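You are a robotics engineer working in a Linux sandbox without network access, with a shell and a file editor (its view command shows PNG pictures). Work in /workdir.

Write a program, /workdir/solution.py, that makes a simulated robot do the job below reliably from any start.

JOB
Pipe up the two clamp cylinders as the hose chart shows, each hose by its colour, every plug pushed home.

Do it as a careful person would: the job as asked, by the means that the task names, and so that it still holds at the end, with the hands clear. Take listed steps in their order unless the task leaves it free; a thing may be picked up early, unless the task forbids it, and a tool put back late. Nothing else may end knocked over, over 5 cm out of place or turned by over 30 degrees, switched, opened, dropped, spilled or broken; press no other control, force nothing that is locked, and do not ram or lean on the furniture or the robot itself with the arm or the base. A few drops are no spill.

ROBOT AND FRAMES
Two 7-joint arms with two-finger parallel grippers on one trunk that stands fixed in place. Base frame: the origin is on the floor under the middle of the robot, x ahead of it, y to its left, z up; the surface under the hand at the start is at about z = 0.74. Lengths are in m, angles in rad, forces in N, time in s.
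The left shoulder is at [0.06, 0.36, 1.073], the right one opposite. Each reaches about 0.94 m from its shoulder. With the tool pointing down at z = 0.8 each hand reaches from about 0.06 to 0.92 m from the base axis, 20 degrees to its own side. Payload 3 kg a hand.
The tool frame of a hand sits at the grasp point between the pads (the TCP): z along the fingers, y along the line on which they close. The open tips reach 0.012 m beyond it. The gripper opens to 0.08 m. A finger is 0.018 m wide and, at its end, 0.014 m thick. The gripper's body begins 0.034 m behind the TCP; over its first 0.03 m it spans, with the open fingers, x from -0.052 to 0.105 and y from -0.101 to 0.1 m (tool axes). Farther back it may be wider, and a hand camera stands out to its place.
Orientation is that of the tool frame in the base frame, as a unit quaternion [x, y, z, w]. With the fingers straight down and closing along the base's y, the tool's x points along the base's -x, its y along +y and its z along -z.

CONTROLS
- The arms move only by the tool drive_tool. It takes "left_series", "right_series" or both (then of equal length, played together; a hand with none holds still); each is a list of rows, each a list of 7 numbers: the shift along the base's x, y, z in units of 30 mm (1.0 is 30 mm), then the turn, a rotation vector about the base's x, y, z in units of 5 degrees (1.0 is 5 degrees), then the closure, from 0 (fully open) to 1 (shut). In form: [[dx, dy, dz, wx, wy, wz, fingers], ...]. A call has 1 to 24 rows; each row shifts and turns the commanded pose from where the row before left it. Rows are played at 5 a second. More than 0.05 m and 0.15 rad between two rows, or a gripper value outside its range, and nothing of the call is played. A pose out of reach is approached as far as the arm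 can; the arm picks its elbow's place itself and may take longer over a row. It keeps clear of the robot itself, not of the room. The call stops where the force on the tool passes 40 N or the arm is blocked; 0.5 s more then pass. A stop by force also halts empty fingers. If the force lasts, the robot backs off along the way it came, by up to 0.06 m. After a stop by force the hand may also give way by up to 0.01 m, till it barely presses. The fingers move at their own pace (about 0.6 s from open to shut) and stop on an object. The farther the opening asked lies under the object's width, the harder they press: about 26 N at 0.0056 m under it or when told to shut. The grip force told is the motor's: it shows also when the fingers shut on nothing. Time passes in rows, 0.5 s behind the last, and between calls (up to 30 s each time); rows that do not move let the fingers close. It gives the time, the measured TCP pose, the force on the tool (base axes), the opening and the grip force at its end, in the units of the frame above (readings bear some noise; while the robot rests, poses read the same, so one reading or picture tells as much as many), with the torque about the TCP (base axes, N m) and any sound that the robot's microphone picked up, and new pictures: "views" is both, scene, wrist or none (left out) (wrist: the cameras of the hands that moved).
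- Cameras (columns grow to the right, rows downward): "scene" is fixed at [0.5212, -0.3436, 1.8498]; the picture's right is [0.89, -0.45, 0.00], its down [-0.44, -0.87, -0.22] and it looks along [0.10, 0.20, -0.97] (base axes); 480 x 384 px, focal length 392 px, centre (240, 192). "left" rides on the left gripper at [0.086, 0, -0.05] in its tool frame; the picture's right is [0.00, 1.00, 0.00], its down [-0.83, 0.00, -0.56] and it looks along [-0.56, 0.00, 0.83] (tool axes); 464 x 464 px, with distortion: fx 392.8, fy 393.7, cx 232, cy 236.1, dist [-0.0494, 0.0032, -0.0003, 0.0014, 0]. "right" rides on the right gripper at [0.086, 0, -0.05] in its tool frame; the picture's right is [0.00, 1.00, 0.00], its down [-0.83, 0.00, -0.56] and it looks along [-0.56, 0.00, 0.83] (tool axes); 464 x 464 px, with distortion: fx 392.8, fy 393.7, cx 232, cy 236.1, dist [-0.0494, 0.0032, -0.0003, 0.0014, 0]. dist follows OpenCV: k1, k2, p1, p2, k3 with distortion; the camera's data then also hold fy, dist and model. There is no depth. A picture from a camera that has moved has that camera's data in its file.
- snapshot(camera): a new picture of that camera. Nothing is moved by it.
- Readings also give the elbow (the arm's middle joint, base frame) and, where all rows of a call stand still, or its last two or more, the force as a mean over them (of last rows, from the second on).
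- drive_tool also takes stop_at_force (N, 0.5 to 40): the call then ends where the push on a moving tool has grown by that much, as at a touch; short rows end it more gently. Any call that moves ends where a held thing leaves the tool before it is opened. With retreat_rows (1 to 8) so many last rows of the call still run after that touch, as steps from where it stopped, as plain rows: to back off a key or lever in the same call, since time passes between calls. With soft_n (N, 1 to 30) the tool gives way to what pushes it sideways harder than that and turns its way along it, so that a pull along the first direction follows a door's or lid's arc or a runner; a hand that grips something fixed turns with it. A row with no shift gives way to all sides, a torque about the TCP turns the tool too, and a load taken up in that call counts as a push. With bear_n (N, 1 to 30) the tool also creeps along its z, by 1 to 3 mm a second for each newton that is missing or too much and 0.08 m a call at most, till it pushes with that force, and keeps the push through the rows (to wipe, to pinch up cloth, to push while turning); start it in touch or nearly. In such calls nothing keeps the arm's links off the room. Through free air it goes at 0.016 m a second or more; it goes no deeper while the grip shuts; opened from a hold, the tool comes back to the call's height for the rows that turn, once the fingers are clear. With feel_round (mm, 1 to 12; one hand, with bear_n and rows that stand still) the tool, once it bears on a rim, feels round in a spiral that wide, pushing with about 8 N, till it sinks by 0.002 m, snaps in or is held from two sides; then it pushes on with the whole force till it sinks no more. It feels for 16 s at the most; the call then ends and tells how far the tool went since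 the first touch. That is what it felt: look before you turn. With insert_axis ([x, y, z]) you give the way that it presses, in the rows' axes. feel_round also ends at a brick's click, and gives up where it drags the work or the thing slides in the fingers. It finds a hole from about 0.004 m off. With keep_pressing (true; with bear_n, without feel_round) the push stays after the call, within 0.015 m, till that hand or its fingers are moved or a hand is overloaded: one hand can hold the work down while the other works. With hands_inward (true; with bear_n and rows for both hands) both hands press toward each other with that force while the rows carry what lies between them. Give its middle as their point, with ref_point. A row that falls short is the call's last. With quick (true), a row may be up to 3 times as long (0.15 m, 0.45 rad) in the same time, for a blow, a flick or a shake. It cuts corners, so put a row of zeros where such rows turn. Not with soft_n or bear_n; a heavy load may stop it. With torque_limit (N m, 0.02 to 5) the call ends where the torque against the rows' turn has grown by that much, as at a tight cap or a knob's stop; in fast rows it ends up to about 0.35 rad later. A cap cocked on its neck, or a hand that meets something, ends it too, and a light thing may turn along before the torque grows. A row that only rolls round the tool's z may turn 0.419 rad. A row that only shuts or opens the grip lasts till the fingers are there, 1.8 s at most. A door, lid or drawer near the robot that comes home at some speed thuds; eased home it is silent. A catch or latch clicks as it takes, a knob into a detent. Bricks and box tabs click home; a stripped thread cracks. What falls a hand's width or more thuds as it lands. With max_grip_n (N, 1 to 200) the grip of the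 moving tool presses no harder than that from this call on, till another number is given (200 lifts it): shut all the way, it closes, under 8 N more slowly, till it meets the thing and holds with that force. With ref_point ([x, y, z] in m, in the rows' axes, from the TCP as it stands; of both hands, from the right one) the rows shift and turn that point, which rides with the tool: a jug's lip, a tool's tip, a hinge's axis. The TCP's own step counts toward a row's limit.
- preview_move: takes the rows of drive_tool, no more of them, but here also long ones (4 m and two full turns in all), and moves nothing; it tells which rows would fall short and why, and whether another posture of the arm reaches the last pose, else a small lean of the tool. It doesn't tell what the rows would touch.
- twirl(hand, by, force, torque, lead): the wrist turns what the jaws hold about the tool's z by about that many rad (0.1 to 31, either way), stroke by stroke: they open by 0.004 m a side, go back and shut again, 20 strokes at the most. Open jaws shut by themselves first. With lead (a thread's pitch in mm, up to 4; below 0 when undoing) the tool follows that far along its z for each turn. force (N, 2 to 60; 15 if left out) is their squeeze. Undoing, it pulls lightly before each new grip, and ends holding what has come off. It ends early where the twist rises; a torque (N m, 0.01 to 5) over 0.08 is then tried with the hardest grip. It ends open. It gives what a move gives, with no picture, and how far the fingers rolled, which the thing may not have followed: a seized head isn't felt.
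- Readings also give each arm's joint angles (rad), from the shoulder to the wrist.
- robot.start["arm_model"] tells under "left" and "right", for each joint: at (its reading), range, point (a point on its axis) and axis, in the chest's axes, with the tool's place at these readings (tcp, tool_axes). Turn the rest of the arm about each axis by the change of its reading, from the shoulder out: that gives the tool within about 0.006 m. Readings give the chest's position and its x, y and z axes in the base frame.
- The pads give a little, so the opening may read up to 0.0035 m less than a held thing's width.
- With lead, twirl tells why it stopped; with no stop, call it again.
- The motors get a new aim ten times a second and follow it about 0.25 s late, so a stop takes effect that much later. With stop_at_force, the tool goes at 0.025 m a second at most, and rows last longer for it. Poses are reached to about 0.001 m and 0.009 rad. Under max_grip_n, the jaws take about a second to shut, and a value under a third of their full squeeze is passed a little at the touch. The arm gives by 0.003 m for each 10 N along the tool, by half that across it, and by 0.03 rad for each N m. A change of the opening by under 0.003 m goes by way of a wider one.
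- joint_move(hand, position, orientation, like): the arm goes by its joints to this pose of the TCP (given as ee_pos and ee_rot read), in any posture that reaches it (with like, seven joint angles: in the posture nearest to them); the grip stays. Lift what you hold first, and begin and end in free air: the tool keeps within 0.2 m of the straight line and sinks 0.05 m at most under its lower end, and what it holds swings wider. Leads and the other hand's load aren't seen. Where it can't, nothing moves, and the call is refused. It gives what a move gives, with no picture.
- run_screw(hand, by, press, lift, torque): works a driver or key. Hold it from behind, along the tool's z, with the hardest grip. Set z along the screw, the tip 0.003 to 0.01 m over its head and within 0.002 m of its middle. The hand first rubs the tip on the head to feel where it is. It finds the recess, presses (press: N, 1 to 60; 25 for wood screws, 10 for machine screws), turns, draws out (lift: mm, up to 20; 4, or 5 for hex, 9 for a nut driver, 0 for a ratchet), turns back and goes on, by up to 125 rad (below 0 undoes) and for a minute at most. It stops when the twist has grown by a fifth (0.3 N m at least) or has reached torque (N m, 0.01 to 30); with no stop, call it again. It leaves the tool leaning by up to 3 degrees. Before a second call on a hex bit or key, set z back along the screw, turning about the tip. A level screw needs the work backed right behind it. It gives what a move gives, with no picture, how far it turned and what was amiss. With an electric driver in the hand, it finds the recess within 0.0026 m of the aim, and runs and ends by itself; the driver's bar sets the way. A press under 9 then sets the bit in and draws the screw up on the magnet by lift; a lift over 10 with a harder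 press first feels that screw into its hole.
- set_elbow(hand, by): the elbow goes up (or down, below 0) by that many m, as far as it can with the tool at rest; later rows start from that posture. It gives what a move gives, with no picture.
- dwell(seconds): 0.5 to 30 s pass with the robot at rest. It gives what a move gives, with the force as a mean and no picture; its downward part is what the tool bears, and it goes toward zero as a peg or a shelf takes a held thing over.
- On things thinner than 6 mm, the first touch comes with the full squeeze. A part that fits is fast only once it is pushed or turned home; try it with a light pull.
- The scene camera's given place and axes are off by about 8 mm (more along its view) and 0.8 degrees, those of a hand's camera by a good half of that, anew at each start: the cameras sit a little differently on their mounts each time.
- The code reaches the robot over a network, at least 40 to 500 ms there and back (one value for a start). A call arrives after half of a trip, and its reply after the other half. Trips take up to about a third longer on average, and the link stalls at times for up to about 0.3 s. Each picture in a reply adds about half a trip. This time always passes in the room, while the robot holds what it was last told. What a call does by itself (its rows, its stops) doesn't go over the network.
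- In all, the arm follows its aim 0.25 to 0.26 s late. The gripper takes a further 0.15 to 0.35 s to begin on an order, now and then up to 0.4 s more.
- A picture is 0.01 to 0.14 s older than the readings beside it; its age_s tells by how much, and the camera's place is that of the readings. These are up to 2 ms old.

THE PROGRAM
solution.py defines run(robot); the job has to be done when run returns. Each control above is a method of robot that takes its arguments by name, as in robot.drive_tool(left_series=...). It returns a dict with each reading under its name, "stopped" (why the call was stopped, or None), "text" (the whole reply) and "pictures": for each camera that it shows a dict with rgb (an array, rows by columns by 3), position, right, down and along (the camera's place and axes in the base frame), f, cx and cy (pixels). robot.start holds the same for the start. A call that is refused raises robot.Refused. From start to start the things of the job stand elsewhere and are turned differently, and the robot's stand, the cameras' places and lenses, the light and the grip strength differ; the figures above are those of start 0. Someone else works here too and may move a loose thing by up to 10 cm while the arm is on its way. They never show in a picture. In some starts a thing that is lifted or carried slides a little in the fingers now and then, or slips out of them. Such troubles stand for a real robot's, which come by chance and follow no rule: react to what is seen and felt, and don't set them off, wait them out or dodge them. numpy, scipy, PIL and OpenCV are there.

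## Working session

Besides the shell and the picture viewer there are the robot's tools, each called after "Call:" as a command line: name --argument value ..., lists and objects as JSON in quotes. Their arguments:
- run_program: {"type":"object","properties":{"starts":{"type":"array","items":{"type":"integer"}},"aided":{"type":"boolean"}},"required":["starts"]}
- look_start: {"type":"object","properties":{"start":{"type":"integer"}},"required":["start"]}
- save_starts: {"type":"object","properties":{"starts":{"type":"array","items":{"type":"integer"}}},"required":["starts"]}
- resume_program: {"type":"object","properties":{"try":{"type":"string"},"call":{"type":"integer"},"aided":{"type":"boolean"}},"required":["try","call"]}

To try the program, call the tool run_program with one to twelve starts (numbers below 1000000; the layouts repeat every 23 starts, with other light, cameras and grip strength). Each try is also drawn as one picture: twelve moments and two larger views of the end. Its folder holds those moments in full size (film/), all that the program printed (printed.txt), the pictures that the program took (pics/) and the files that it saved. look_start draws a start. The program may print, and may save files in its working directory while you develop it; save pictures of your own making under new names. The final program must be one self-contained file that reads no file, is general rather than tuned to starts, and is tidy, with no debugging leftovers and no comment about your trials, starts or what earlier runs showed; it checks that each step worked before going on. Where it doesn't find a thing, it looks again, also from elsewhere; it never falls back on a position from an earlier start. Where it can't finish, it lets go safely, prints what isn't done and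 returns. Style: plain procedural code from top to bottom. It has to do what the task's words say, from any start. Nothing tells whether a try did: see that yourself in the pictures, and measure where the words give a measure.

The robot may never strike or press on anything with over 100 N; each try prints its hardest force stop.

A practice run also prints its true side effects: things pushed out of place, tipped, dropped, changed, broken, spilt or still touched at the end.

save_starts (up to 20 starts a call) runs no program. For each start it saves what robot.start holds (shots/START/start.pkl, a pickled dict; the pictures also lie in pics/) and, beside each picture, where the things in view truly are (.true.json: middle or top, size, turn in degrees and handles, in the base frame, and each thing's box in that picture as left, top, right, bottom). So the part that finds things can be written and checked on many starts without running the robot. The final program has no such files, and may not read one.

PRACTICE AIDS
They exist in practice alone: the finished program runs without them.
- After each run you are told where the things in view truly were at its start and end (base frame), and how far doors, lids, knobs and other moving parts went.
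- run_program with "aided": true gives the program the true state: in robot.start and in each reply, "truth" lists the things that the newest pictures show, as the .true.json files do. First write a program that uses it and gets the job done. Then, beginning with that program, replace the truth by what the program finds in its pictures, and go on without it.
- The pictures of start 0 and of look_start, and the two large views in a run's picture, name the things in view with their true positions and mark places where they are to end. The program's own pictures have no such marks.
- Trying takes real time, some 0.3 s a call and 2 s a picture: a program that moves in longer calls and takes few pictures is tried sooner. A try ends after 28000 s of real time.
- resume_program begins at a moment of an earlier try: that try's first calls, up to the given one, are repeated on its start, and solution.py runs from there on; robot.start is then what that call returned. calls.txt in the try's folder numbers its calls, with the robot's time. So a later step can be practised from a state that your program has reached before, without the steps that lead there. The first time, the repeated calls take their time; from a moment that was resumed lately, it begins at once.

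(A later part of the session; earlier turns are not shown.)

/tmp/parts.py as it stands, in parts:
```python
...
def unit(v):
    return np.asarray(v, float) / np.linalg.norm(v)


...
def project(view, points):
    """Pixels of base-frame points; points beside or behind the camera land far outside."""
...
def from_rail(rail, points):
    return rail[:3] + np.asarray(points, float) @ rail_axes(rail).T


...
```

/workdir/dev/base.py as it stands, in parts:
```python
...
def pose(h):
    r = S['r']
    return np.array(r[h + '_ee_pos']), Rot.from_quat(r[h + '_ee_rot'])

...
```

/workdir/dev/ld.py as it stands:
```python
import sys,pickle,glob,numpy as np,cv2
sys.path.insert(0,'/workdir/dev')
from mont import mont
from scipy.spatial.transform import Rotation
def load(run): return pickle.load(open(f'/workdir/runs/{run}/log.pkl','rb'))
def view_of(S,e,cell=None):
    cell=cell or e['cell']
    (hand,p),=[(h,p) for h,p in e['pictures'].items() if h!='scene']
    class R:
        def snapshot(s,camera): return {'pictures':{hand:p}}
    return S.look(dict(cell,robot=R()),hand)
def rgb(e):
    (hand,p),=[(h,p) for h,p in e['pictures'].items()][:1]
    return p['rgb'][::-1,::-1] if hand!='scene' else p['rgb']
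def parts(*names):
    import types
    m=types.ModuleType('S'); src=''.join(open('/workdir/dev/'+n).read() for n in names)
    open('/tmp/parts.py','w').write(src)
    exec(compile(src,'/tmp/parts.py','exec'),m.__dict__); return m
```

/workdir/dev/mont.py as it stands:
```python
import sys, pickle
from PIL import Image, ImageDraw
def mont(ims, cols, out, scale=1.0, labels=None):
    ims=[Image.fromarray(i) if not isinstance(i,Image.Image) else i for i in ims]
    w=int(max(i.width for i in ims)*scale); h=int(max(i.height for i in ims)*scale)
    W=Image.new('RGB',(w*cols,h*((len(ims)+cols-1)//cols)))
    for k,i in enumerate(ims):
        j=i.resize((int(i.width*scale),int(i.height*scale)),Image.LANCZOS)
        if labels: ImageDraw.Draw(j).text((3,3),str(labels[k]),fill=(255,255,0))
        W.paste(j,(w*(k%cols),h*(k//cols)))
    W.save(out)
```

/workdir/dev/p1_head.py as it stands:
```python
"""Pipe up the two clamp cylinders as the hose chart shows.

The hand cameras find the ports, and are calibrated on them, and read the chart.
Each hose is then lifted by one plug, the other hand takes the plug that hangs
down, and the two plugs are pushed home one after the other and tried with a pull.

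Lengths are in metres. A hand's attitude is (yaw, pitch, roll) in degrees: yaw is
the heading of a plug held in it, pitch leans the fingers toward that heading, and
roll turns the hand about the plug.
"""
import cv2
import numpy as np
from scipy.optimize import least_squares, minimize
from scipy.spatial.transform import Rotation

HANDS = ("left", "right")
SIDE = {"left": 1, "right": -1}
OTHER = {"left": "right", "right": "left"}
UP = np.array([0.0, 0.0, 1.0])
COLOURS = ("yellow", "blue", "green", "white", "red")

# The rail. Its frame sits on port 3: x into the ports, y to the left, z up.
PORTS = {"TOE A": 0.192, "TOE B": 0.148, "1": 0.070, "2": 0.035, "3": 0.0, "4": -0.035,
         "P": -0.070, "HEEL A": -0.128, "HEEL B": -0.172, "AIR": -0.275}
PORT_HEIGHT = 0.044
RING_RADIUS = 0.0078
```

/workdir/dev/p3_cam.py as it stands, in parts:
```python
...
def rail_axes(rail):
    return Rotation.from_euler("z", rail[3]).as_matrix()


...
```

View /workdir/v/a.png

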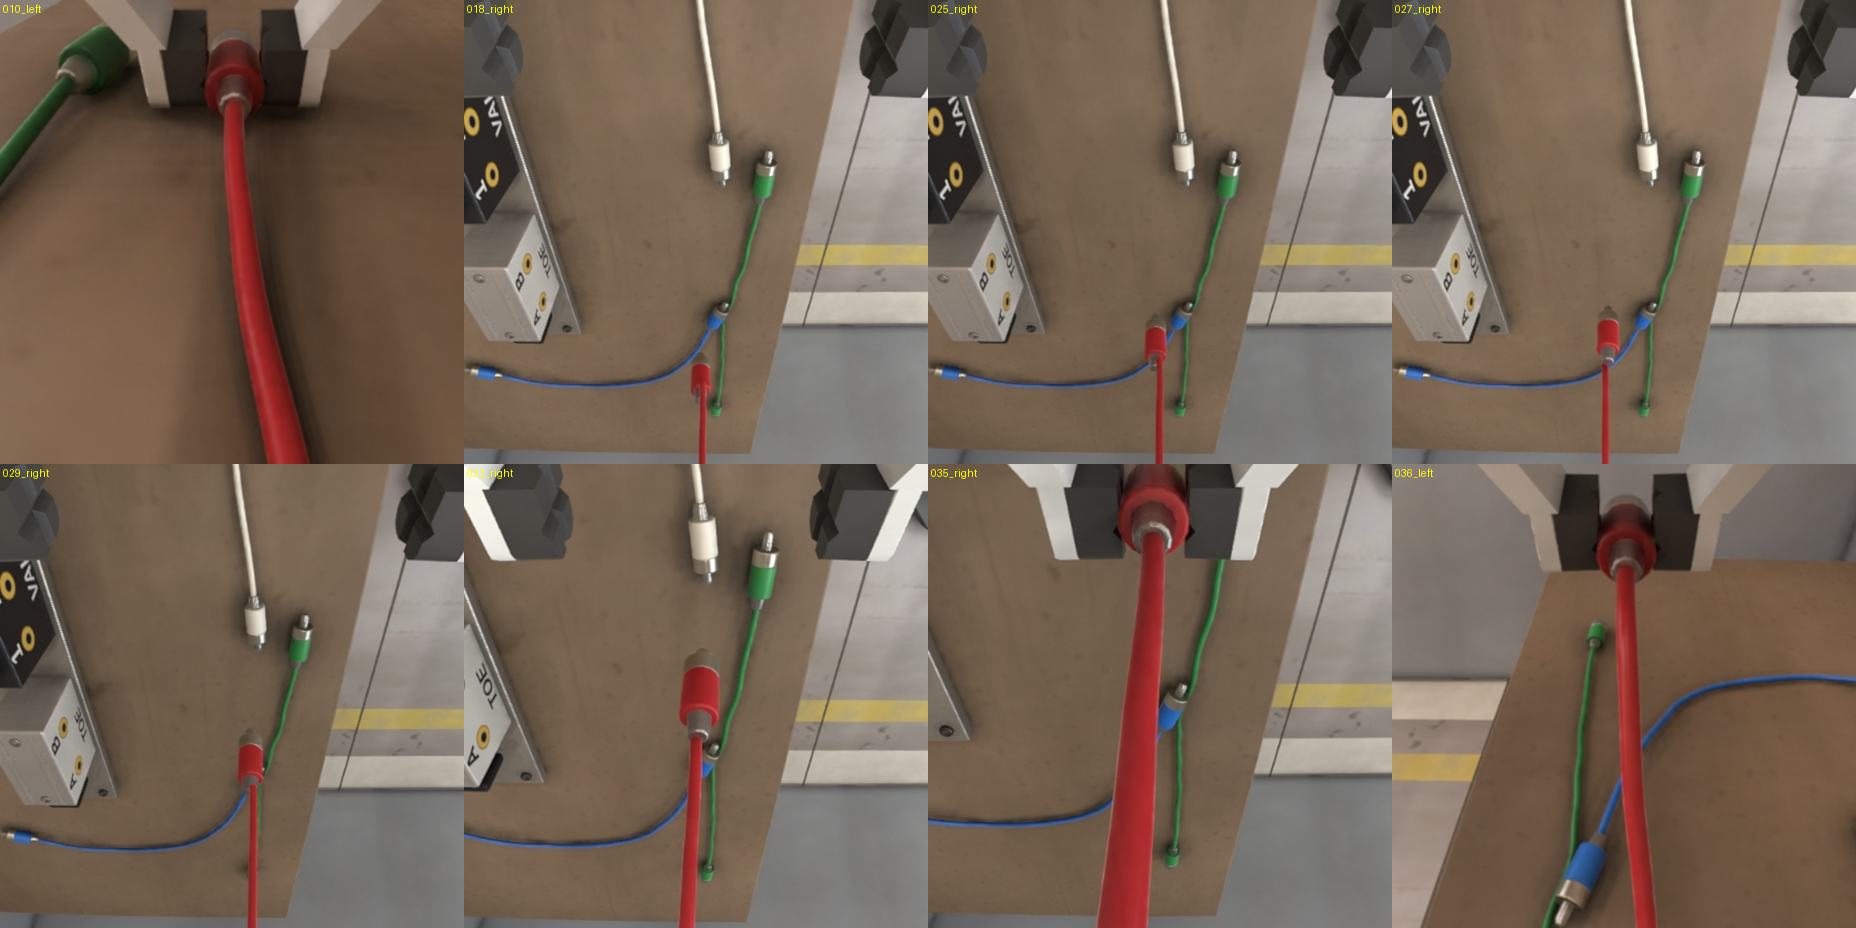

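```bash
cd /workdir/dev; cat > p4_plug.py <<'EOF'


# ---------------------------------------------------------------- seeing plugs

def sample(view, image, points):
    """An image's values at a 2-D array of base-frame points; 0 outside the picture."""
    pixels = project(view, points).astype(np.float32)
    return cv2.remap(image, pixels[..., 0], pixels[..., 1], cv2.INTER_LINEAR)


def learn_white(cell, views):
    """Take each camera's white from how it shows the bench top in front of the rail."""
    x, y = np.meshgrid(np.arange(-0.16, -0.03, 0.004), np.arange(-0.5, 0.5, 0.004))
    points = from_rail(cell["rail"], np.dstack([x, y, 0 * x - PORT_HEIGHT]))
    for hand in HANDS:
        seen = np.concatenate([sample(v, v["rgb"], points).reshape(-1, 3) for v in views if v["hand"] == hand])
        cell["white"][hand] = np.median(seen[seen.min(axis=1) > 0], axis=0) / BENCH_COLOUR


def colour_map(cell, view, colour):
    """How surely, from 0 to 1, each pixel has a hose's colour."""
    r, g, b = cv2.split((view["rgb"] / cell["white"][view["hand"]]).astype(np.float32))
    most, least = np.maximum(np.maximum(r, g), b), np.minimum(np.minimum(r, g), b)
    if colour == "white":
        return np.clip(np.minimum((least - 0.42) / 0.3, (least / (most + 0.01) - 0.7) / 0.12), 0, 1)
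    excess, low, high = {"red": (r - np.maximum(g, b), 0.25, 0.5),
                         "yellow": (np.minimum(r, g) - b, 0.22, 0.48),
                         "green": (g - np.maximum(r, b), 0.02, 0.24),
                         "blue": (b - np.maximum(r, g), 0.1, 0.33)}[colour]
    return np.clip((excess / (most + 0.06) - low) / (high - low), 0, 1)


def across(axis):
    """Two unit vectors square to an axis."""
    first = unit(np.cross(axis, np.eye(3)[np.abs(axis).argmin()]))
    return np.array([first, np.cross(axis, first)])


def outline_distance(view, pixels, plug, part):
    """How far, in pixels, each pixel lies outside one of the plug's cylinders."""
    centre, axis = plug
    back, front, radius = part[:3]
    angle = np.linspace(0, 2 * np.pi, 24, endpoint=False)
    side = unit(np.cross(axis, centre - view["place"]))
    rim = centre + radius * (np.outer(np.cos(angle), side) + np.outer(np.sin(angle), np.cross(axis, side)))
    points = project(view, np.r_[rim + back * axis, rim + front * axis])
    hull = points[cv2.convexHull(points.astype(np.float32), returnPoints=False)[:, 0]]
    edges = np.roll(hull, -1, axis=0) - hull
    normals = edges[:, ::-1] * [1, -1] / np.maximum(np.linalg.norm(edges, axis=1, keepdims=True), 1e-9)
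    return (pixels @ normals.T - (hull * normals).sum(axis=1)).max(axis=1)


def draw_plug(view, pixels, plug, blur):
    """How much of each pixel a plug would cover with its hose's colour."""
    centre, axis = plug
    drawn = np.zeros(len(pixels))
    for part in PLUG[::-1] if axis @ (centre - view["place"]) > 0 else PLUG:
        cover = np.clip(0.5 - outline_distance(view, pixels, plug, part) / blur, 0, 1)
        drawn += cover * (part[3] - drawn)
    return drawn


def plug_patch(view, shade, plug, margin, blur):
    """The pixels round a plug, the colour map's values there, and the blur in pixels."""
    scale = view["lens"][0, 0] / np.linalg.norm(plug[0] - view["place"])
    steps = np.arange(-0.034, 0.034, max(0.0005, 0.5 * blur, 1 / scale)) * scale
    pixels = np.round(project(view, plug[0]) + np.dstack(np.meshgrid(steps, steps)).reshape(-1, 2))
    pixels = pixels[((pixels >= 0) & (pixels < shade.shape[::-1])).all(axis=1)]
    near = np.minimum(outline_distance(view, pixels, plug, (-0.0095, 0.0095, 0.007)),
                      outline_distance(view, pixels, plug, (-0.026, 0.0, 0.003)))
    pixels = pixels[near < margin * scale]
    soft = cv2.GaussianBlur(shade, (0, 0), 0.3 * blur * scale)
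    return pixels, soft[pixels[:, 1].astype(int), pixels[:, 0].astype(int)], blur * scale + 1.5


def fit_plug(cell, views, colour, guess, doubt):
    """Fit a plug, as (middle of its sleeve, direction of its tip), to one or more pictures.

    doubt(plug) gives how unlikely a pose is beforehand, in standard deviations.
    Returns the plug and its worst overlap with the colour in a picture, from 0 to 1.
    """
    shades = [colour_map(cell, view, colour) for view in views]
    plug = guess
    for margin, blur in ((0.008, 0.004), (0.004, 0.0016), (0.003, 0.0005)):
        patches = [plug_patch(v, s, plug, margin, blur) for v, s in zip(views, shades)]
        if min(len(pixels) for pixels, _, _ in patches) < 30:
            return plug, 0.0
        centre, axis, sides = *plug, across(plug[1])

        def posed(x):
            return centre + 0.001 * x[:3], unit(axis + 0.05 * x[3:] @ sides)

        def misses(x):
            return np.concatenate([(draw_plug(v, p, posed(x), b) - seen) * 35 / np.sqrt(len(p))
                                   for v, (p, seen, b) in zip(views, patches)] + [doubt(posed(x))])

        plug = posed(least_squares(misses, np.full(5, 1e-3), diff_step=None, max_nfev=20, ftol=1e-3).x)
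    drawings = [(draw_plug(v, p, plug, b), seen) for v, (p, seen, b) in zip(views, patches)]
    return plug, min(np.minimum(d, s).sum() / max(np.maximum(d, s).sum(), 1) for d, s in drawings)


def spot_plugs(shade):
    """(score, (row, column), direction) of the plugs in a flat colour map of 1 mm pixels."""
    thick = cv2.GaussianBlur(shade, (0, 0), 4.0)
    peaks = np.argwhere((thick > 0.6) & (thick == cv2.dilate(thick, np.ones((21, 21)))))
    along, aside = np.meshgrid(np.arange(-45, 26), np.arange(-12, 13))
    sleeve = (np.abs(along) <= 8) & (np.abs(aside) <= 5)
    bare = (np.abs(along) < 18) & ((np.abs(along) > 10) | (np.abs(aside) > 8))
    spots = []
    for peak in peaks[np.argsort(-thick[tuple(peaks.T)])][:30]:
        options = []
        for angle in np.radians(np.arange(0, 360, 5)):
            cos, sin = np.cos(angle), np.sin(angle)
            rows, columns = peak[0] + along * cos - aside * sin, peak[1] + along * sin + aside * cos
            patch = cv2.remap(shade, columns.astype(np.float32), rows.astype(np.float32), cv2.INTER_LINEAR)
            hose = patch[(along < -20) & (np.abs(aside) <= 2)].mean()
            score = patch[sleeve].mean() - 1.5 * patch[bare].mean() - 0.3 * (1 - hose)
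            options.append((score, tuple(peak), (cos, sin)))
        best = max(options)
        if best[0] > 0.25 and all(np.hypot(*(peak - s[1])) > 12 for s in spots):
            spots.append(best)
    return sorted(spots, reverse=True)


def search_plane(cell, view, colour, middle, axes, reach):
    """The plugs that a picture shows on a plane through a point, the nearest first."""
    steps = np.arange(-reach - 0.04, reach + 0.04, 0.001)
    points = middle + steps[:, None, None] * axes[0] + steps[None, :, None] * axes[1]
    spots = spot_plugs(sample(view, colour_map(cell, view, colour), points))
    plugs = [(points[at], np.array(direction) @ axes) for _, at, direction in spots]
    return sorted((p for p in plugs if np.linalg.norm(p[0] - middle) < reach),
                  key=lambda p: np.linalg.norm(p[0] - middle))
EOF
cat >> p1_head.py.add <<'EOF'
EOF
rm p1_head.py.add
python3 - <<'EOF'
s=open('/workdir/dev/p1_head.py').read()
s=s.replace('''RING_RADIUS = 0.0078
''','''RING_RADIUS = 0.0078

# A plug as cylinders along its axis, from the middle of its sleeve: back, front, radius, coloured.
PLUG = ((-0.045, -0.0175, 0.0025, 1), (-0.0175, -0.0095, 0.0036, 0),
        (-0.0095, 0.0095, 0.007, 1), (0.0095, 0.0175, 0.0064, 0))
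BENCH_COLOUR = np.array([0.518, 0.44, 0.377])
''')
open('/workdir/dev/p1_head.py','w').write(s)
EOF
python3 - <<'EOF'
import sys; sys.path.insert(0,'/workdir/dev')
from ld import *
L=load('008_start9'); print(L[22]['truth'][:30] if L[22]['truth'] else None)
L=load('007_start0'); print(len(L), [ (i,list(e['pictures'])) for i,e in enumerate(L)][:40]); print([t for t in L[0]['truth'] if 'red' in t['name']])
EOF
```

```text
[{'name': 'blue hose', 'centre': [0.706, 0.226, 0.745], 'corners': [[0.779, 0.365, 0.747], [0.582, 0.136, 0.749], [0.582, 0.136, 0.749], [0.779, 0.365, 0.747]], 'top_z': 0.749}, {'name': 'blue plug', 'centre': [0.787, 0.384, 0.747], 'size': [0.014, 0.014, 0.045], 'yaw': -22.0, 'tilt': 90, 'foot_top_z': [0.739, 0.755]}, {'name': 'blue plug', 'centre': [0.562, 0.132, 0.748], 'size': [0.014, 0.014, 0.045], 'yaw': 102.0, 'tilt': 86, 'foot_top_z': [0.738, 0.757]}, {'name': 'yellow hose', 'centre': [0.719, -0.263, 0.743], 'corners': [[0.716, -0.098, 0.747], [0.716, -0.098, 0.747], [0.714, -0.428, 0.747], [0.714, -0.428, 0.747]], 'top_z': 0.747}, {'name': 'yellow plug', 'centre': [0.716, -0.078, 0.747], 'size': [0.014, 0.014, 0.045], 'yaw': 0.0, 'tilt': 90, 'foot_top_z': [0.739, 0.755]}, {'name': 'yellow plug', 'centre': [0.713, -0.448, 0.747], 'size': [0.014, 0.014, 0.045], 'yaw': 180.0, 'tilt': 90, 'foot_top_z': [0.739, 0.755]}, {'name': 'green hose', 'centre': [0.649, 0.276, 0.743], 'corners': [[0.697, 0.434, 0.747], [0.592, 0.121, 0.747], [0.592, 0.121, 0.747], [0.697, 0.434, 0.747]], 'top_z': 0.747}, {'name': 'green plug', 'centre': [0.703, 0.453, 0.747], 'size': [0.014, 0.014, 0.045], 'yaw': -19.0, 'tilt': 90, 'foot_top_z': [0.739, 0.755]}, {'name': 'green plug', 'centre': [0.585, 0.102, 0.747], 'size': [0.014, 0.014, 0.045], 'yaw': 162.0, 'tilt': 90, 'foot_top_z':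 [0.739, 0.755]}, {'name': 'white hose', 'centre': [0.656, -0.193, 0.743], 'corners': [[0.61, -0.034, 0.747], [0.61, -0.034, 0.747], [0.698, -0.352, 0.747], [0.698, -0.352, 0.747]], 'top_z': 0.747}, {'name': 'white plug', 'centre': [0.605, -0.015, 0.747], 'size': [0.014, 0.014, 0.045], 'yaw': 15.0, 'tilt': 90, 'foot_top_z': [0.739, 0.755]}, {'name': 'white plug', 'centre': [0.703, -0.372, 0.747], 'size': [0.014, 0.014, 0.045], 'yaw': -165.0, 'tilt': 90, 'foot_top_z': [0.739, 0.755]}, {'name': 'red hose', 'centre': [0.7, 0.136, 0.746], 'corners': [[0.789, 0.236, 0.755], [0.662, -0.014, 0.747], [0.662, -0.014, 0.747], [0.807, 0.24, 0.757]], 'top_z': 0.757}, {'name': 'red plug', 'centre': [0.827, 0.245, 0.757], 'size': [0.014, 0.014, 0.045], 'yaw': -76.0, 'tilt': 90, 'foot_top_z': [0.749, 0.765]}, {'name': 'red plug', 'centre': [0.664, -0.034, 0.747], 'size': [0.014, 0.014, 0.045], 'yaw': -176.0, 'tilt': 90, 'foot_top_z': [0.739, 0.755]}]
29 [(0, ['left']), (1, ['scene']), (2, ['scene']), (3, ['scene']), (4, ['right']), (5, ['right']), (6, ['right']), (7, ['right']), (8, ['right']), (9, ['right']), (10, ['right']), (11, ['right']), (12, ['right']), (13, ['right']), (14, ['right']), (15, ['right']), (16, ['right']), (17, ['right']), (18, ['scene', 'right', 'left']), (19, ['scene', 'right', 'left']), (20, ['right']), (21, ['right']), (22, ['right']), (23, ['scene', 'left']), (24, ['left']), (25, ['left']), (26, ['left']), (27, ['scene', 'left']), (28, ['scene', 'right'])]
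[{'name': 'red hose', 'centre': [0.684, 0.19, 0.743], 'corners': [[0.655, 0.352, 0.747], [0.655, 0.352, 0.747], [0.703, 0.027, 0.747], [0.703, 0.027, 0.747]], 'top_z': 0.747}, {'name': 'red plug', 'centre': [0.654, 0.372, 0.747], 'size': [0.014, 0.014, 0.045], 'yaw': 4.0, 'tilt': 90, 'foot_top_z': [0.739, 0.756]}, {'name': 'red plug', 'centre': [0.706, 0.007, 0.747], 'size': [0.014, 0.014, 0.045], 'yaw': -173.0, 'tilt': 90, 'foot_top_z': [0.739, 0.755]}]
```

```bash
cd /workdir/dev; python3 - <<'EOF'
s=open('/workdir/dev/p1_head.py').read()
s=s.replace('''RING_RADIUS = 0.0078
''','''RING_RADIUS = 0.0078
RAIL_BOXES = np.array([[[0.0, -0.305, -0.044], [0.06, 0.25, 0.028]],       # blocks
                       [[0.0, -0.06, -0.044], [0.06, 0.085, 0.045]],       # solenoids
                       [[0.0, -0.295, -0.044], [0.06, -0.255, 0.068]],     # gauge
                       [[-0.014, -0.34, -0.044], [0.075, 0.29, -0.033]]])  # base plate
''')
open('/workdir/dev/p1_head.py','w').write(s)
s=open('/workdir/dev/p4_plug.py').read()
s+='''

def hide_rail(cell, view, shade, colour):
    """A colour map without the rail, whose rings, solenoids and bare metal look like plugs."""
    shade = shade.copy()
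    for box in RAIL_BOXES if colour == "white" else RAIL_BOXES[:-1]:
        edge = np.linspace(box[0], box[1], 12)
        corners = [[x, y, z] for x in box[:, 0] for y in edge[:, 1] for z in box[:, 2]]
        pixels = project(view, from_rail(cell["rail"], corners))
        cv2.fillConvexPoly(shade, cv2.convexHull(np.round(pixels).astype(np.int32)), 0)
    return shade


def bench_maps(cell, views):
    """Points on the bench, 1 mm apart, and each colour's map there from the best placed picture."""
    x, y = np.meshgrid(np.arange(-0.27, 0.2, 0.001), np.arange(-0.75, 0.75, 0.001), indexing="ij")
    points = from_rail(cell["rail"], np.dstack([x, y, 0 * x + 0.007 - PORT_HEIGHT]))
    maps = {colour: np.zeros(x.shape, np.float32) for colour in COLOURS}
    best = np.zeros(x.shape, np.float32)
    for view in views:
        rows, columns = np.indices(view["rgb"].shape[:2], dtype=np.float32)
        aside = np.abs(columns / columns.max() - 0.5)
        worth = sample(view, np.where((rows > 0.74 * rows.max()) & (aside > 0.26), 0, 0.5 - aside), points)
        for colour in COLOURS:
            shade = hide_rail(cell, view, colour_map(cell, view, colour), colour)
            maps[colour] = np.where(worth > best, sample(view, shade, points), maps[colour])
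        best = np.maximum(best, worth)
    return points, maps
'''
open('/workdir/dev/p4_plug.py','w').write(s)
EOF
cat >> ld.py <<'EOF'
def true_plugs(truth, colour):
    out=[]
    for t in truth or []:
        if t['name']==colour+' plug':
            h=np.radians(t['yaw']+90); ti=np.radians(t['tilt'])
            a=np.array([np.cos(h)*np.sin(ti),np.sin(h)*np.sin(ti),np.cos(ti)])
            out.append((np.array(t['centre']),a,t))
    return out
PAL={'yellow':(255,230,0),'blue':(40,90,255),'green':(0,220,60),'white':(255,255,255),'red':(255,30,30)}
EOF
cat > t1.py <<'EOF'
from ld import *
import time
S=parts('p1_head.py','p2_motion.py','p3_cam.py','p4_plug.py')
ims=[]
for s in (1,9,12,13,14,20):
    L=load(f'008_start{s}'); cell=L[-1]['cell']; cell['white']={}
    V=[view_of(S,e,cell) for e in L]
    S.learn_white(cell,V[:18])
    t0=time.time()
    pts,maps=S.bench_maps(cell,V[20:24])
    im=sum(maps[c][...,None]*np.array(PAL[c]) for c in maps).clip(0,255).astype(np.uint8)
    truth=[t for e in L[20:24] for t in e['truth']]
    out=[]
    for c in maps:
        for sc,at,d in S.spot_plugs(maps[c]):
            p=pts[at]; a=np.array([*d,0])@S.rail_axes(cell['rail']).T
            T=true_plugs(truth,c); k=min(T,key=lambda t:np.linalg.norm(t[0]-p))
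            e=(p+0.005*a-k[0])*1000
            out.append(f"{c[0]}{sc:.2f} {np.linalg.norm(e[:2]):.0f}mm {np.degrees(np.arccos(np.clip(a@k[1],-1,1))):.0f}d")
            cv2.circle(im,(int(at[1]),int(at[0])),16,(255,0,255),1)
    print(s,np.round(cell['white']['left']),round(time.time()-t0,1),' | '.join(out))
    ims.append(im[::-1,::-1])
mont(ims,2,'/workdir/v/a.png',0.62)
EOF
python3 t1.py
```

```text
1 [187. 177. 167.] 2.9 y0.89 2mm 2d | y0.86 2mm 2d | b0.94 1mm 3d | b0.92 2mm 2d | g0.96 1mm 0d | g0.90 3mm 2d | r0.95 2mm 1d | r0.92 1mm 4d
9 [239. 225. 218.] 2.9 y0.92 1mm 0d | y0.89 1mm 0d | y0.32 34mm 0d | b0.93 1mm 5d | b0.90 1mm 3d | g0.96 1mm 1d | g0.86 1mm 2d | r0.90 2mm 1d | r0.80 12mm 1d
12 [197. 193. 191.] 3.0 y0.96 1mm 1d | y0.90 1mm 2d | b0.94 0mm 2d | b0.92 1mm 2d | b0.29 436mm 88d | g0.95 2mm 1d | g0.94 1mm 1d | r0.95 2mm 1d | r0.88 2mm 4d
13 [176. 166. 162.] 3.1 y0.95 1mm 0d | y0.92 2mm 0d | b0.86 2mm 1d | b0.84 0mm 1d | b0.51 440mm 96d | b0.42 475mm 89d | b0.36 41mm 4d | b0.34 163mm 1d | b0.33 123mm 166d | b0.33 65mm 9d | g0.96 2mm 0d | g0.94 2mm 0d | r0.92 1mm 1d | r0.77 2mm 0d
14 [164. 159. 162.] 2.7 y0.91 1mm 2d | y0.91 0mm 2d | b0.97 1mm 1d | b0.95 2mm 1d | g0.92 1mm 4d | g0.90 1mm 1d | r0.94 0mm 0d | r0.80 2mm 0d
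20 [170. 152. 141.] 2.2 y0.89 2mm 2d | y0.86 1mm 2d | y0.38 34mm 2d | y0.37 158mm 178d | b0.94 1mm 1d | b0.92 2mm 1d | g0.95 2mm 1d | g0.95 1mm 1d | r0.92 3mm 2d | r0.91 1mm 2d | r0.56 323mm 172d | r0.30 312mm 82d
```

View /workdir/v/a.png

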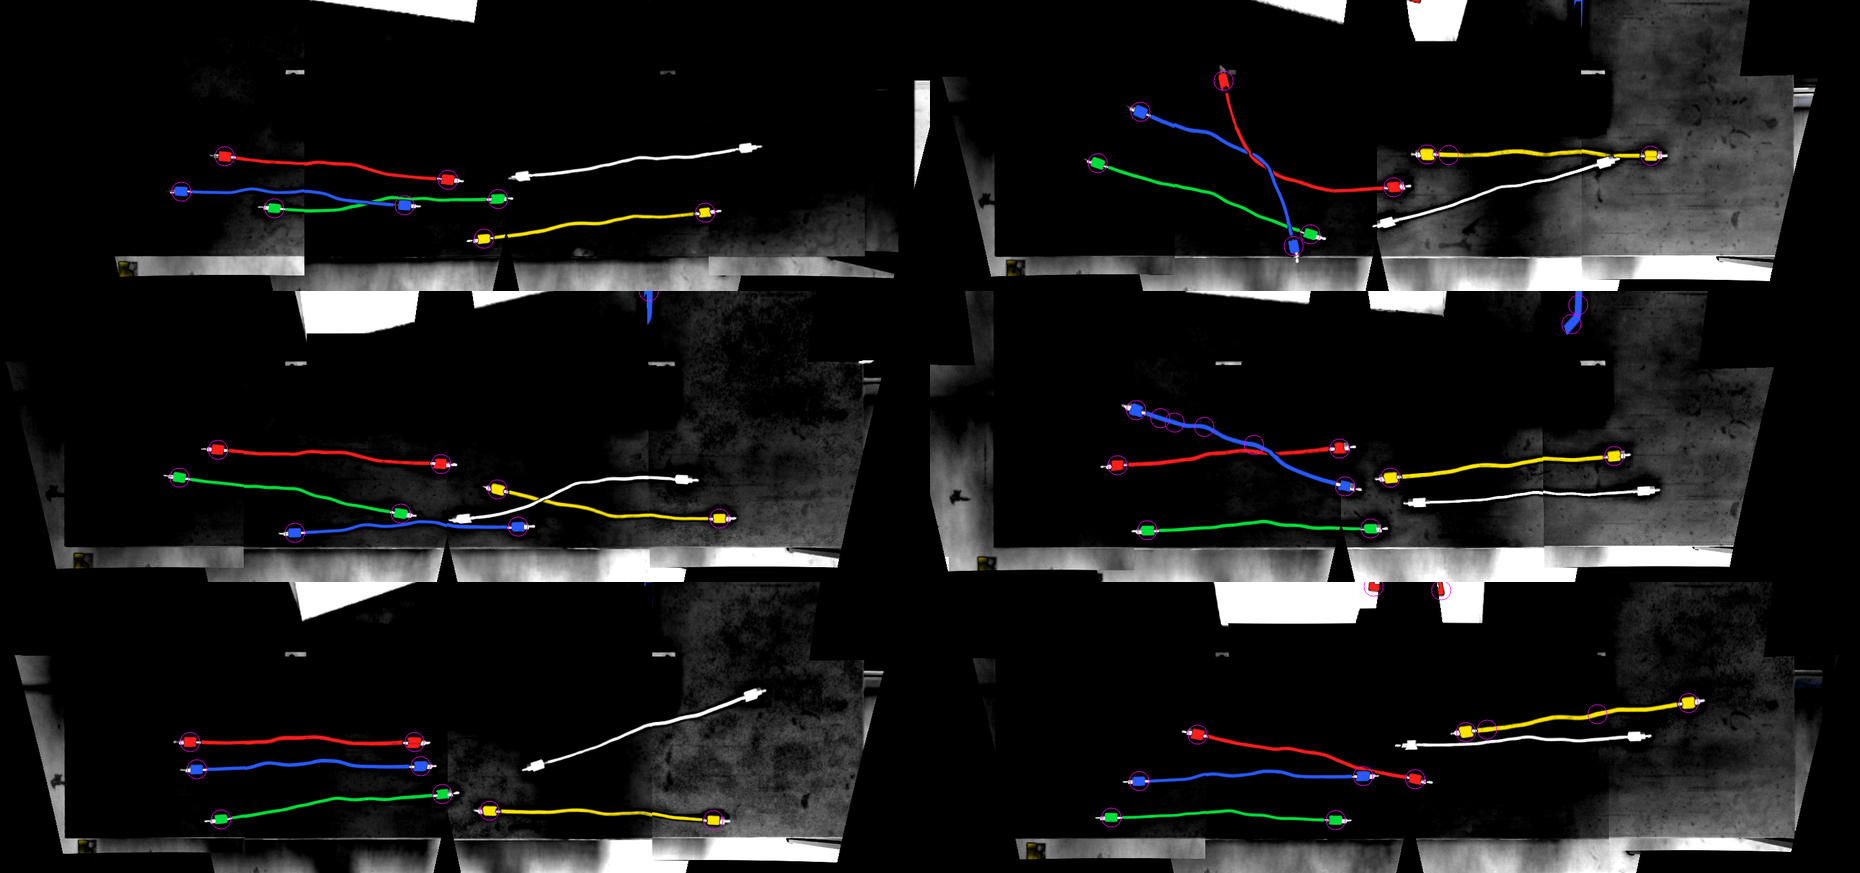

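```bash
cd /workdir/dev; cat > t2.py <<'EOF'
from ld import *
S=parts('p1_head.py','p2_motion.py','p3_cam.py','p4_plug.py')
ims=[]
for s in (1,9,12,13,14,20):
    L=load(f'008_start{s}'); cell=L[-1]['cell']; cell['white']={}
    V=[view_of(S,e,cell) for e in L]
    S.learn_white(cell,V[:18])
    n=0
    for i in (21,23,10,11,14,15,17,16,12,13):
        v=V[i]
        for c,a,t in true_plugs(L[i]['truth'],'white'):
            c=c-0.005*a
            px=S.project(v,c)
            if n>=4 or not(40<px[0]<424 and 40<px[1]<330): continue
            n+=1
            al,asd=np.meshgrid(np.arange(-0.04,0.035,0.00035),np.arange(-0.018,0.018,0.00035))
            P=c+al[...,None]*a+asd[...,None]*np.cross([0,0,1],a)
            W=S.sample(v,(v['rgb']/cell['white'][v['hand']]).astype(np.float32),P)
            le=W.min(2); mo=W.max(2)
            sl=(abs(al)<0.007)&(abs(asd)<0.004); co=(al>0.011)&(al<0.016)&(abs(asd)<0.004); tb=abs(asd)>0.014
            print(s,i,'sleeve',np.round(np.median(W[sl],0),2),'collar',np.round(np.percentile(le[co],[20,50,80]),2),'table',np.round(np.median(W[tb],0),2))
            ims.append((np.r_[W/1.3,np.dstack([le/1.2]*3)]*255).clip(0,255).astype(np.uint8))
mont(ims,8,'/workdir/v/a.png',1.0)
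EOF
python3 t2.py
```

```text
1 21 sleeve [1.02 1.   0.99] collar [0.64 0.93 1.03] table [0.49 0.42 0.35]
1 23 sleeve [1.05 1.03 1.02] collar [0.6  0.78 0.93] table [0.49 0.41 0.35]
1 23 sleeve [1.09 1.07 1.06] collar [0.89 1.04 1.09] table [0.55 0.47 0.4 ]
1 10 sleeve [1.08 1.06 1.04] collar [0.43 0.87 1.13] table [0.56 0.48 0.42]
9 21 sleeve [1.14 1.23 1.3 ] collar [0.72 1.01 1.14] table [0.61 0.52 0.46]
9 23 sleeve [1.14 1.23 1.3 ] collar [0.93 1.12 1.14] table [0.65 0.56 0.49]
12 21 sleeve [1.21 1.18 1.17] collar [0.58 0.85 0.96] table [0.56 0.47 0.4 ]
12 23 sleeve [1.2  1.17 1.15] collar [0.65 0.93 1.16] table [0.51 0.47 0.43]
12 23 sleeve [1.28 1.26 1.25] collar [1.03 1.12 1.2 ] table [0.6  0.51 0.44]
13 21 sleeve [1.25 1.28 1.29] collar [0.65 0.87 1.33] table [0.59 0.51 0.45]
13 23 sleeve [1.24 1.25 1.25] collar [0.57 0.81 1.18] table [0.54 0.47 0.41]
14 21 sleeve [1.29 1.29 1.23] collar [0.74 0.89 1.06] table [0.59 0.49 0.42]
14 23 sleeve [1.13 1.1  1.08] collar [0.55 0.79 1.18] table [0.47 0.4  0.34]
14 10 sleeve [1.06 1.03 1.  ] collar [0.5  0.69 1.18] table [0.47 0.4  0.34]
14 11 sleeve [1.24 1.21 1.18] collar [0.92 1.12 1.23] table [0.56 0.47 0.4 ]
20 21 sleeve [1.23 1.23 1.24] collar [0.61 1.01 1.1 ] table [0.56 0.48 0.41]
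20 23 sleeve [1.18 1.19 1.2 ] collar [0.79 1.   1.11] table [0.55 0.47 0.4 ]
20 10 sleeve [1.14 1.13 1.12] collar [0.53 0.87 1.08] table [0.52 0.44 0.38]
20 14 sleeve [1.09 1.09 1.08] collar [0.72 0.97 1.09] table [0.45 0.39 0.33]
```

View /workdir/v/a.png

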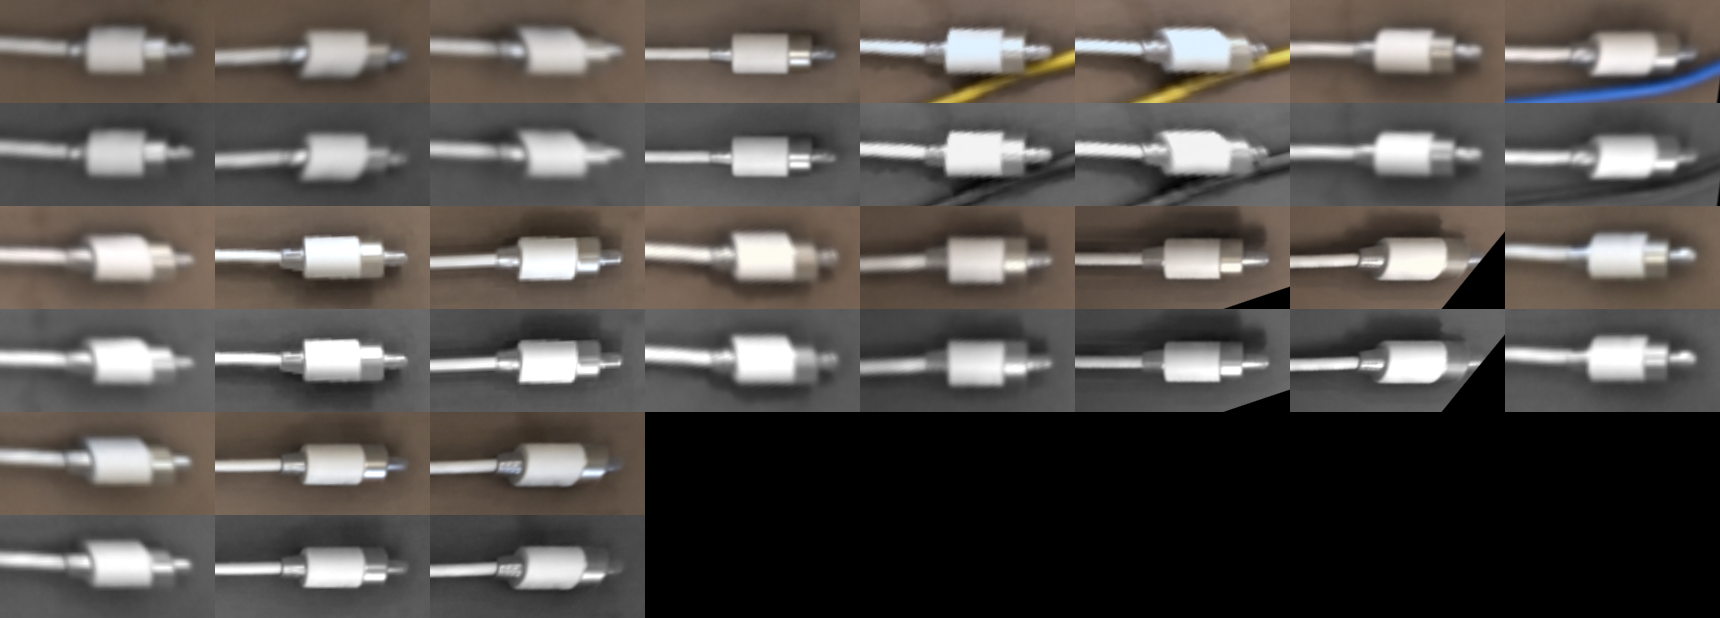

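```bash
cd /workdir/dev; python3 - <<'EOF'
s=open('p4_plug.py').read()
s=s.replace("np.minimum((least - 0.42) / 0.3, (least / (most + 0.01) - 0.7) / 0.12)","np.minimum((least - 0.53) / 0.3, (least / (most + 0.01) - 0.7) / 0.12)")
s=s.replace('''def draw_plug(view, pixels, plug, blur):
    """How much of each pixel a plug would cover with its hose's colour."""''','''def draw_plug(view, colour, plug, pixels, blur):
    """The colour map that a plug would give. Its bare metal passes for white at half strength."""''')
s=s.replace("drawn += cover * (part[3] - drawn)",'drawn += cover * ((1 if part[3] else 0.5 * (colour == "white")) - drawn)')
s=s.replace("draw_plug(v, p, posed(x), b)","draw_plug(v, colour, posed(x), p, b)").replace("draw_plug(v, p, plug, b)","draw_plug(v, colour, plug, p, b)")
s=s.replace("np.full(5, 1e-3), diff_step=None, max_nfev=20, ftol=1e-3)","np.zeros(5), max_nfev=20, ftol=1e-3)")
old=s[s.index("    thick = cv2.GaussianBlur(shade, (0, 0), 4.0)"):s.index("    spots = []")]
new='''    thick = cv2.GaussianBlur(shade, (0, 0), 4.0) - cv2.GaussianBlur(shade, (0, 0), 12.0)
    peaks = np.argwhere((thick > 0.33) & (thick == cv2.dilate(thick, np.ones((21, 21)))))
    along, aside = np.meshgrid(np.arange(-45, 26), np.arange(-12, 13))
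    sleeve = (np.abs(along) <= 8) & (np.abs(aside) <= 5)
    bare = (np.abs(along) < 18) & ((np.abs(aside) > 8) | (np.abs(aside) > 4) & (along < -10)) | (along > 19)
'''
s=s.replace(old,new).replace("[:30]:","[:60]:").replace("best[0] > 0.25","best[0] > 0.45")
open('p4_plug.py','w').write(s)
EOF
python3 t1.py
```

```text
1 [187. 177. 167.] 2.2 y0.90 2mm 2d | y0.86 2mm 2d | b0.94 2mm 3d | b0.93 2mm 2d | g0.97 1mm 0d | g0.92 3mm 2d | w0.90 3mm 2d | w0.86 1mm 3d | r0.95 2mm 1d | r0.92 1mm 4d
9 [239. 225. 218.] 2.3 y0.92 1mm 0d | y0.90 1mm 0d | y0.51 34mm 0d | y0.48 181mm 175d | b0.94 1mm 5d | b0.91 1mm 3d | g0.95 2mm 1d | g0.85 2mm 2d | w0.89 2mm 0d | w0.86 1mm 0d | w0.48 338mm 155d | w0.45 405mm 30d | r0.92 2mm 1d | r0.83 13mm 1d
12 [197. 193. 191.] 2.0 y0.96 1mm 1d | y0.92 1mm 2d | b0.95 0mm 2d | b0.92 1mm 2d | b0.45 436mm 88d | b0.45 418mm 88d | g0.94 3mm 1d | g0.94 1mm 1d | w0.87 4mm 1d | w0.86 1mm 1d | w0.51 348mm 4d | r0.95 2mm 1d | r0.92 2mm 4d
13 [176. 166. 162.] 2.3 y0.95 1mm 0d | y0.92 2mm 0d | y0.57 36mm 0d | b0.89 2mm 1d | b0.85 0mm 1d | b0.77 477mm 89d | b0.77 434mm 106d | b0.56 35mm 4d | b0.56 488mm 104d | b0.51 157mm 1d | b0.48 94mm 176d | b0.48 123mm 166d | b0.47 166mm 4d | b0.47 75mm 176d | b0.46 49mm 6d | g0.97 2mm 0d | g0.97 2mm 0d | w0.85 2mm 2d | w0.85 1mm 2d | w0.61 373mm 167d | r0.91 0mm 1d | r0.77 2mm 0d | r0.48 99mm 180d | r0.46 133mm 10d
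14 [164. 159. 162.] 2.1 y0.91 2mm 2d | y0.90 1mm 2d | b0.97 1mm 1d | b0.94 3mm 1d | g0.93 1mm 4d | g0.90 1mm 1d | w0.91 3mm 2d | w0.85 2mm 3d | w0.49 440mm 87d | w0.48 365mm 178d | r0.94 0mm 0d | r0.77 3mm 0d
20 [170. 152. 141.] 2.0 y0.89 2mm 2d | y0.85 2mm 2d | y0.53 34mm 2d | y0.52 158mm 178d | y0.49 73mm 8d | y0.49 119mm 172d | y0.45 144mm 172d | b0.95 0mm 1d | b0.93 3mm 1d | g0.95 2mm 1d | g0.95 2mm 1d | w0.88 1mm 3d | w0.77 1mm 2d | w0.51 354mm 103d | w0.47 235mm 167d | w0.45 209mm 88d | r0.97 3mm 2d | r0.91 1mm 2d | r0.55 321mm 178d
```

```bash
cd /workdir/dev; python3 - <<'EOF'
s=open('p4_plug.py').read()
old=s[s.index("    along, aside = np.meshgrid(np.arange(-45, 26)"):s.index("    spots = []")]
new='''    along, aside = np.meshgrid(np.arange(-42, 40), np.arange(-12, 13))
    wide = np.abs(aside)
    zones = (((np.abs(along) <= 7) & (wide >= 3) & (wide <= 5), 1.0),
             ((np.abs(along) <= 16) & (wide > 8), -1.0),
             ((along < -12) & (along > -24) & (wide > 4) & (wide < 8), -0.5),
             ((along > 28) & (wide < 8), -1.0),
             ((along < -20) & (wide <= 2), 0.3))
    pattern = sum(zone * weight / zone.sum() for zone, weight in zones)
'''
s=s.replace(old,new)
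old=s[s.index("            hose = patch[(along < -20)"):s.index("        best = max(options)")]
s=s.replace(old,"            options.append(((patch * pattern).sum() - 0.3, tuple(peak), (cos, sin)))\n")
open('p4_plug.py','w').write(s)
EOF
python3 t1.py
```

```text
1 [187. 177. 167.] 2.6 y0.91 2mm 2d | y0.90 2mm 2d | b0.94 2mm 3d | b0.94 2mm 2d | g0.97 1mm 0d | g0.94 3mm 2d | w0.92 3mm 2d | w0.90 1mm 3d | r0.96 2mm 1d | r0.93 1mm 4d
9 [239. 225. 218.] 2.8 y0.96 1mm 0d | y0.90 1mm 0d | b0.95 1mm 5d | b0.90 1mm 3d | g0.97 2mm 1d | g0.85 2mm 2d | w0.94 2mm 0d | w0.92 1mm 0d | r0.94 2mm 1d | r0.81 13mm 1d
12 [197. 193. 191.] 2.2 y0.96 1mm 1d | y0.93 1mm 2d | b0.96 0mm 2d | b0.93 1mm 2d | g0.96 3mm 1d | g0.94 1mm 1d | w0.92 1mm 1d | w0.90 4mm 1d | r0.96 2mm 1d | r0.94 2mm 4d
13 [176. 166. 162.] 2.4 y0.95 1mm 0d | y0.93 2mm 0d | b0.95 2mm 1d | b0.85 0mm 1d | b0.60 434mm 106d | b0.59 477mm 89d | g0.99 2mm 0d | g0.97 2mm 0d | w0.90 1mm 2d | w0.89 2mm 2d | r0.93 0mm 1d | r0.84 2mm 0d
14 [164. 159. 162.] 2.6 y0.93 2mm 2d | y0.91 1mm 2d | b0.98 1mm 1d | b0.97 3mm 1d | g0.96 1mm 1d | g0.93 1mm 4d | w0.96 3mm 2d | w0.89 2mm 3d | r0.96 0mm 0d | r0.80 3mm 0d
20 [170. 152. 141.] 2.1 y0.88 2mm 2d | y0.85 2mm 2d | b0.96 0mm 1d | b0.95 3mm 1d | g0.96 2mm 1d | g0.96 2mm 1d | w0.95 1mm 3d | w0.86 1mm 2d | r0.97 3mm 2d | r0.92 1mm 2d | r0.54 321mm 177d
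```

```bash
cd /workdir/dev; cat >> p4_plug.py <<'EOF'


def in_tool(pose, plug):
    place, turn = pose
    return turn.inv().apply(plug[0] - place), turn.inv().apply(plug[1])


def in_base(pose, plug):
    place, turn = pose
    return place + turn.apply(plug[0]), turn.apply(plug[1])


def fit_held(cell, view, colour, pose, expected):
    """The plug between a hand's fingers, in the tool's frame, and how well it fits the picture."""
    def doubt(plug):
        centre, axis = in_tool(pose, plug)
        return np.r_[(centre - expected[0]) / [0.003, 0.0008, 0.002], (axis - expected[1]) / [0.1, 0.02, 0.1]]

    plug, overlap = fit_plug(cell, [view], colour, in_base(pose, expected), doubt)
    return in_tool(pose, plug), overlap
EOF
cat >> ld.py <<'EOF'
def overlay(S,v,plug,half=70,scale=2,others=()):
    im=cv2.resize(v['rgb'],None,fx=scale,fy=scale,interpolation=cv2.INTER_CUBIC)
    for pl,col in [(plug,(0,255,255))]+[(o,(255,0,255)) for o in others]:
        c,a=pl; sd=S.across(a); an=np.linspace(0,2*np.pi,40)
        for s,r in ((-0.0175,S.PLUG[1][2]),(-0.0095,0.007),(0.0095,0.007),(0.0175,S.PLUG[3][2])):
            P=c+s*a+r*(np.outer(np.cos(an),sd[0])+np.outer(np.sin(an),sd[1]))
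            px=(S.project(v,P)+0.5)*scale-0.5
            for q in px[::2]: 
                if 0<=q[1]<len(im)-1 and 0<=q[0]<len(im)-1: im[int(round(q[1])),int(round(q[0]))]=col
    m=((S.project(v,plug[0])+0.5)*scale).astype(int).clip(0,len(im)); h=half*scale
    im=cv2.copyMakeBorder(im,h,h,h,h,cv2.BORDER_CONSTANT)
    return im[m[1]:m[1]+2*h,m[0]:m[0]+2*h][::-1,::-1]
EOF
cat > t3.py <<'EOF'
from ld import *
import time
S=parts('p1_head.py','p2_motion.py','p3_cam.py','p4_plug.py')
L=load('007_start0')
cell={'mount':{'right':np.array([-1.5,1.1,12.2,-5.7,4.9,-1.7])/1000,'left':np.zeros(6)},'white':{}}
ims=[]
for i in (17,18,19,20,21):
    e=dict(L[i]); e['pictures']={'right':e['pictures']['right']}
    v=view_of(S,e,cell)
    if 'right' not in cell['white']: cell['white']['right']=np.median(L[4]['pictures']['right']['rgb'][150:400,120:220].reshape(-1,3),0)/S.BENCH_COLOUR
    if 'right_ee_pos' in e: pose=(np.array(e['right_ee_pos']),Rotation.from_quat(e['right_ee_rot']))
    t0=time.time()
    pl,ov=S.fit_held(cell,v,'red',pose,(np.array([0,0,0.004]),np.array([-0.966,0,0.259])))
    c,a,t=min(true_plugs(e['truth'],'red'),key=lambda t:np.linalg.norm(t[0]-pose[0]))
    b=S.in_base(pose,pl)
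    if a[2]*b[1][2]<0: a=a*[1,1,-1]
    tt=S.in_tool(pose,(c-0.005*a,a))
    print(i,round(time.time()-t0,2),np.round(pl[0]*1000,1),np.round(np.degrees(np.arcsin(pl[1][1:])),1),round(ov,2),'true',np.round(tt[0]*1000,1),np.round(np.degrees(np.arcsin(tt[1][1:])),1),t['yaw'],t['tilt'])
    ims.append(overlay(S,v,b,scale=3))
mont(ims,5,'/workdir/v/a.png',0.9)
EOF
python3 t3.py
```

```text
17 0.22 [-3.5  0.3  6.9] [-0.3 11.4] 0.78 true [ 0.2 -0.6  2.9] [ 0.5 11.7] -172.0 3
18 0.21 [-2.3  0.3  8. ] [ 0.2 18.1] 0.64 true [0.5 0.2 2.9] [-0.2 18.1] 180.0 93
19 0.18 [-1.9 -0.1  6.3] [-0.4 11.7] 0.8 true [0.7 0.2 2.8] [-0.3 12.3] -91.0 93
20 0.16 [-1.1 -0.5  5.5] [ 0.2 11.2] 0.81 true [ 1.3 -0.8  1.6] [-0.3 12.3] -91.0 93
21 0.17 [-2.3 -0.5  6.9] [-0.2 11.1] 0.8 true [ 0.4 -0.1  3. ] [-0.9 12. ] -91.0 95
```

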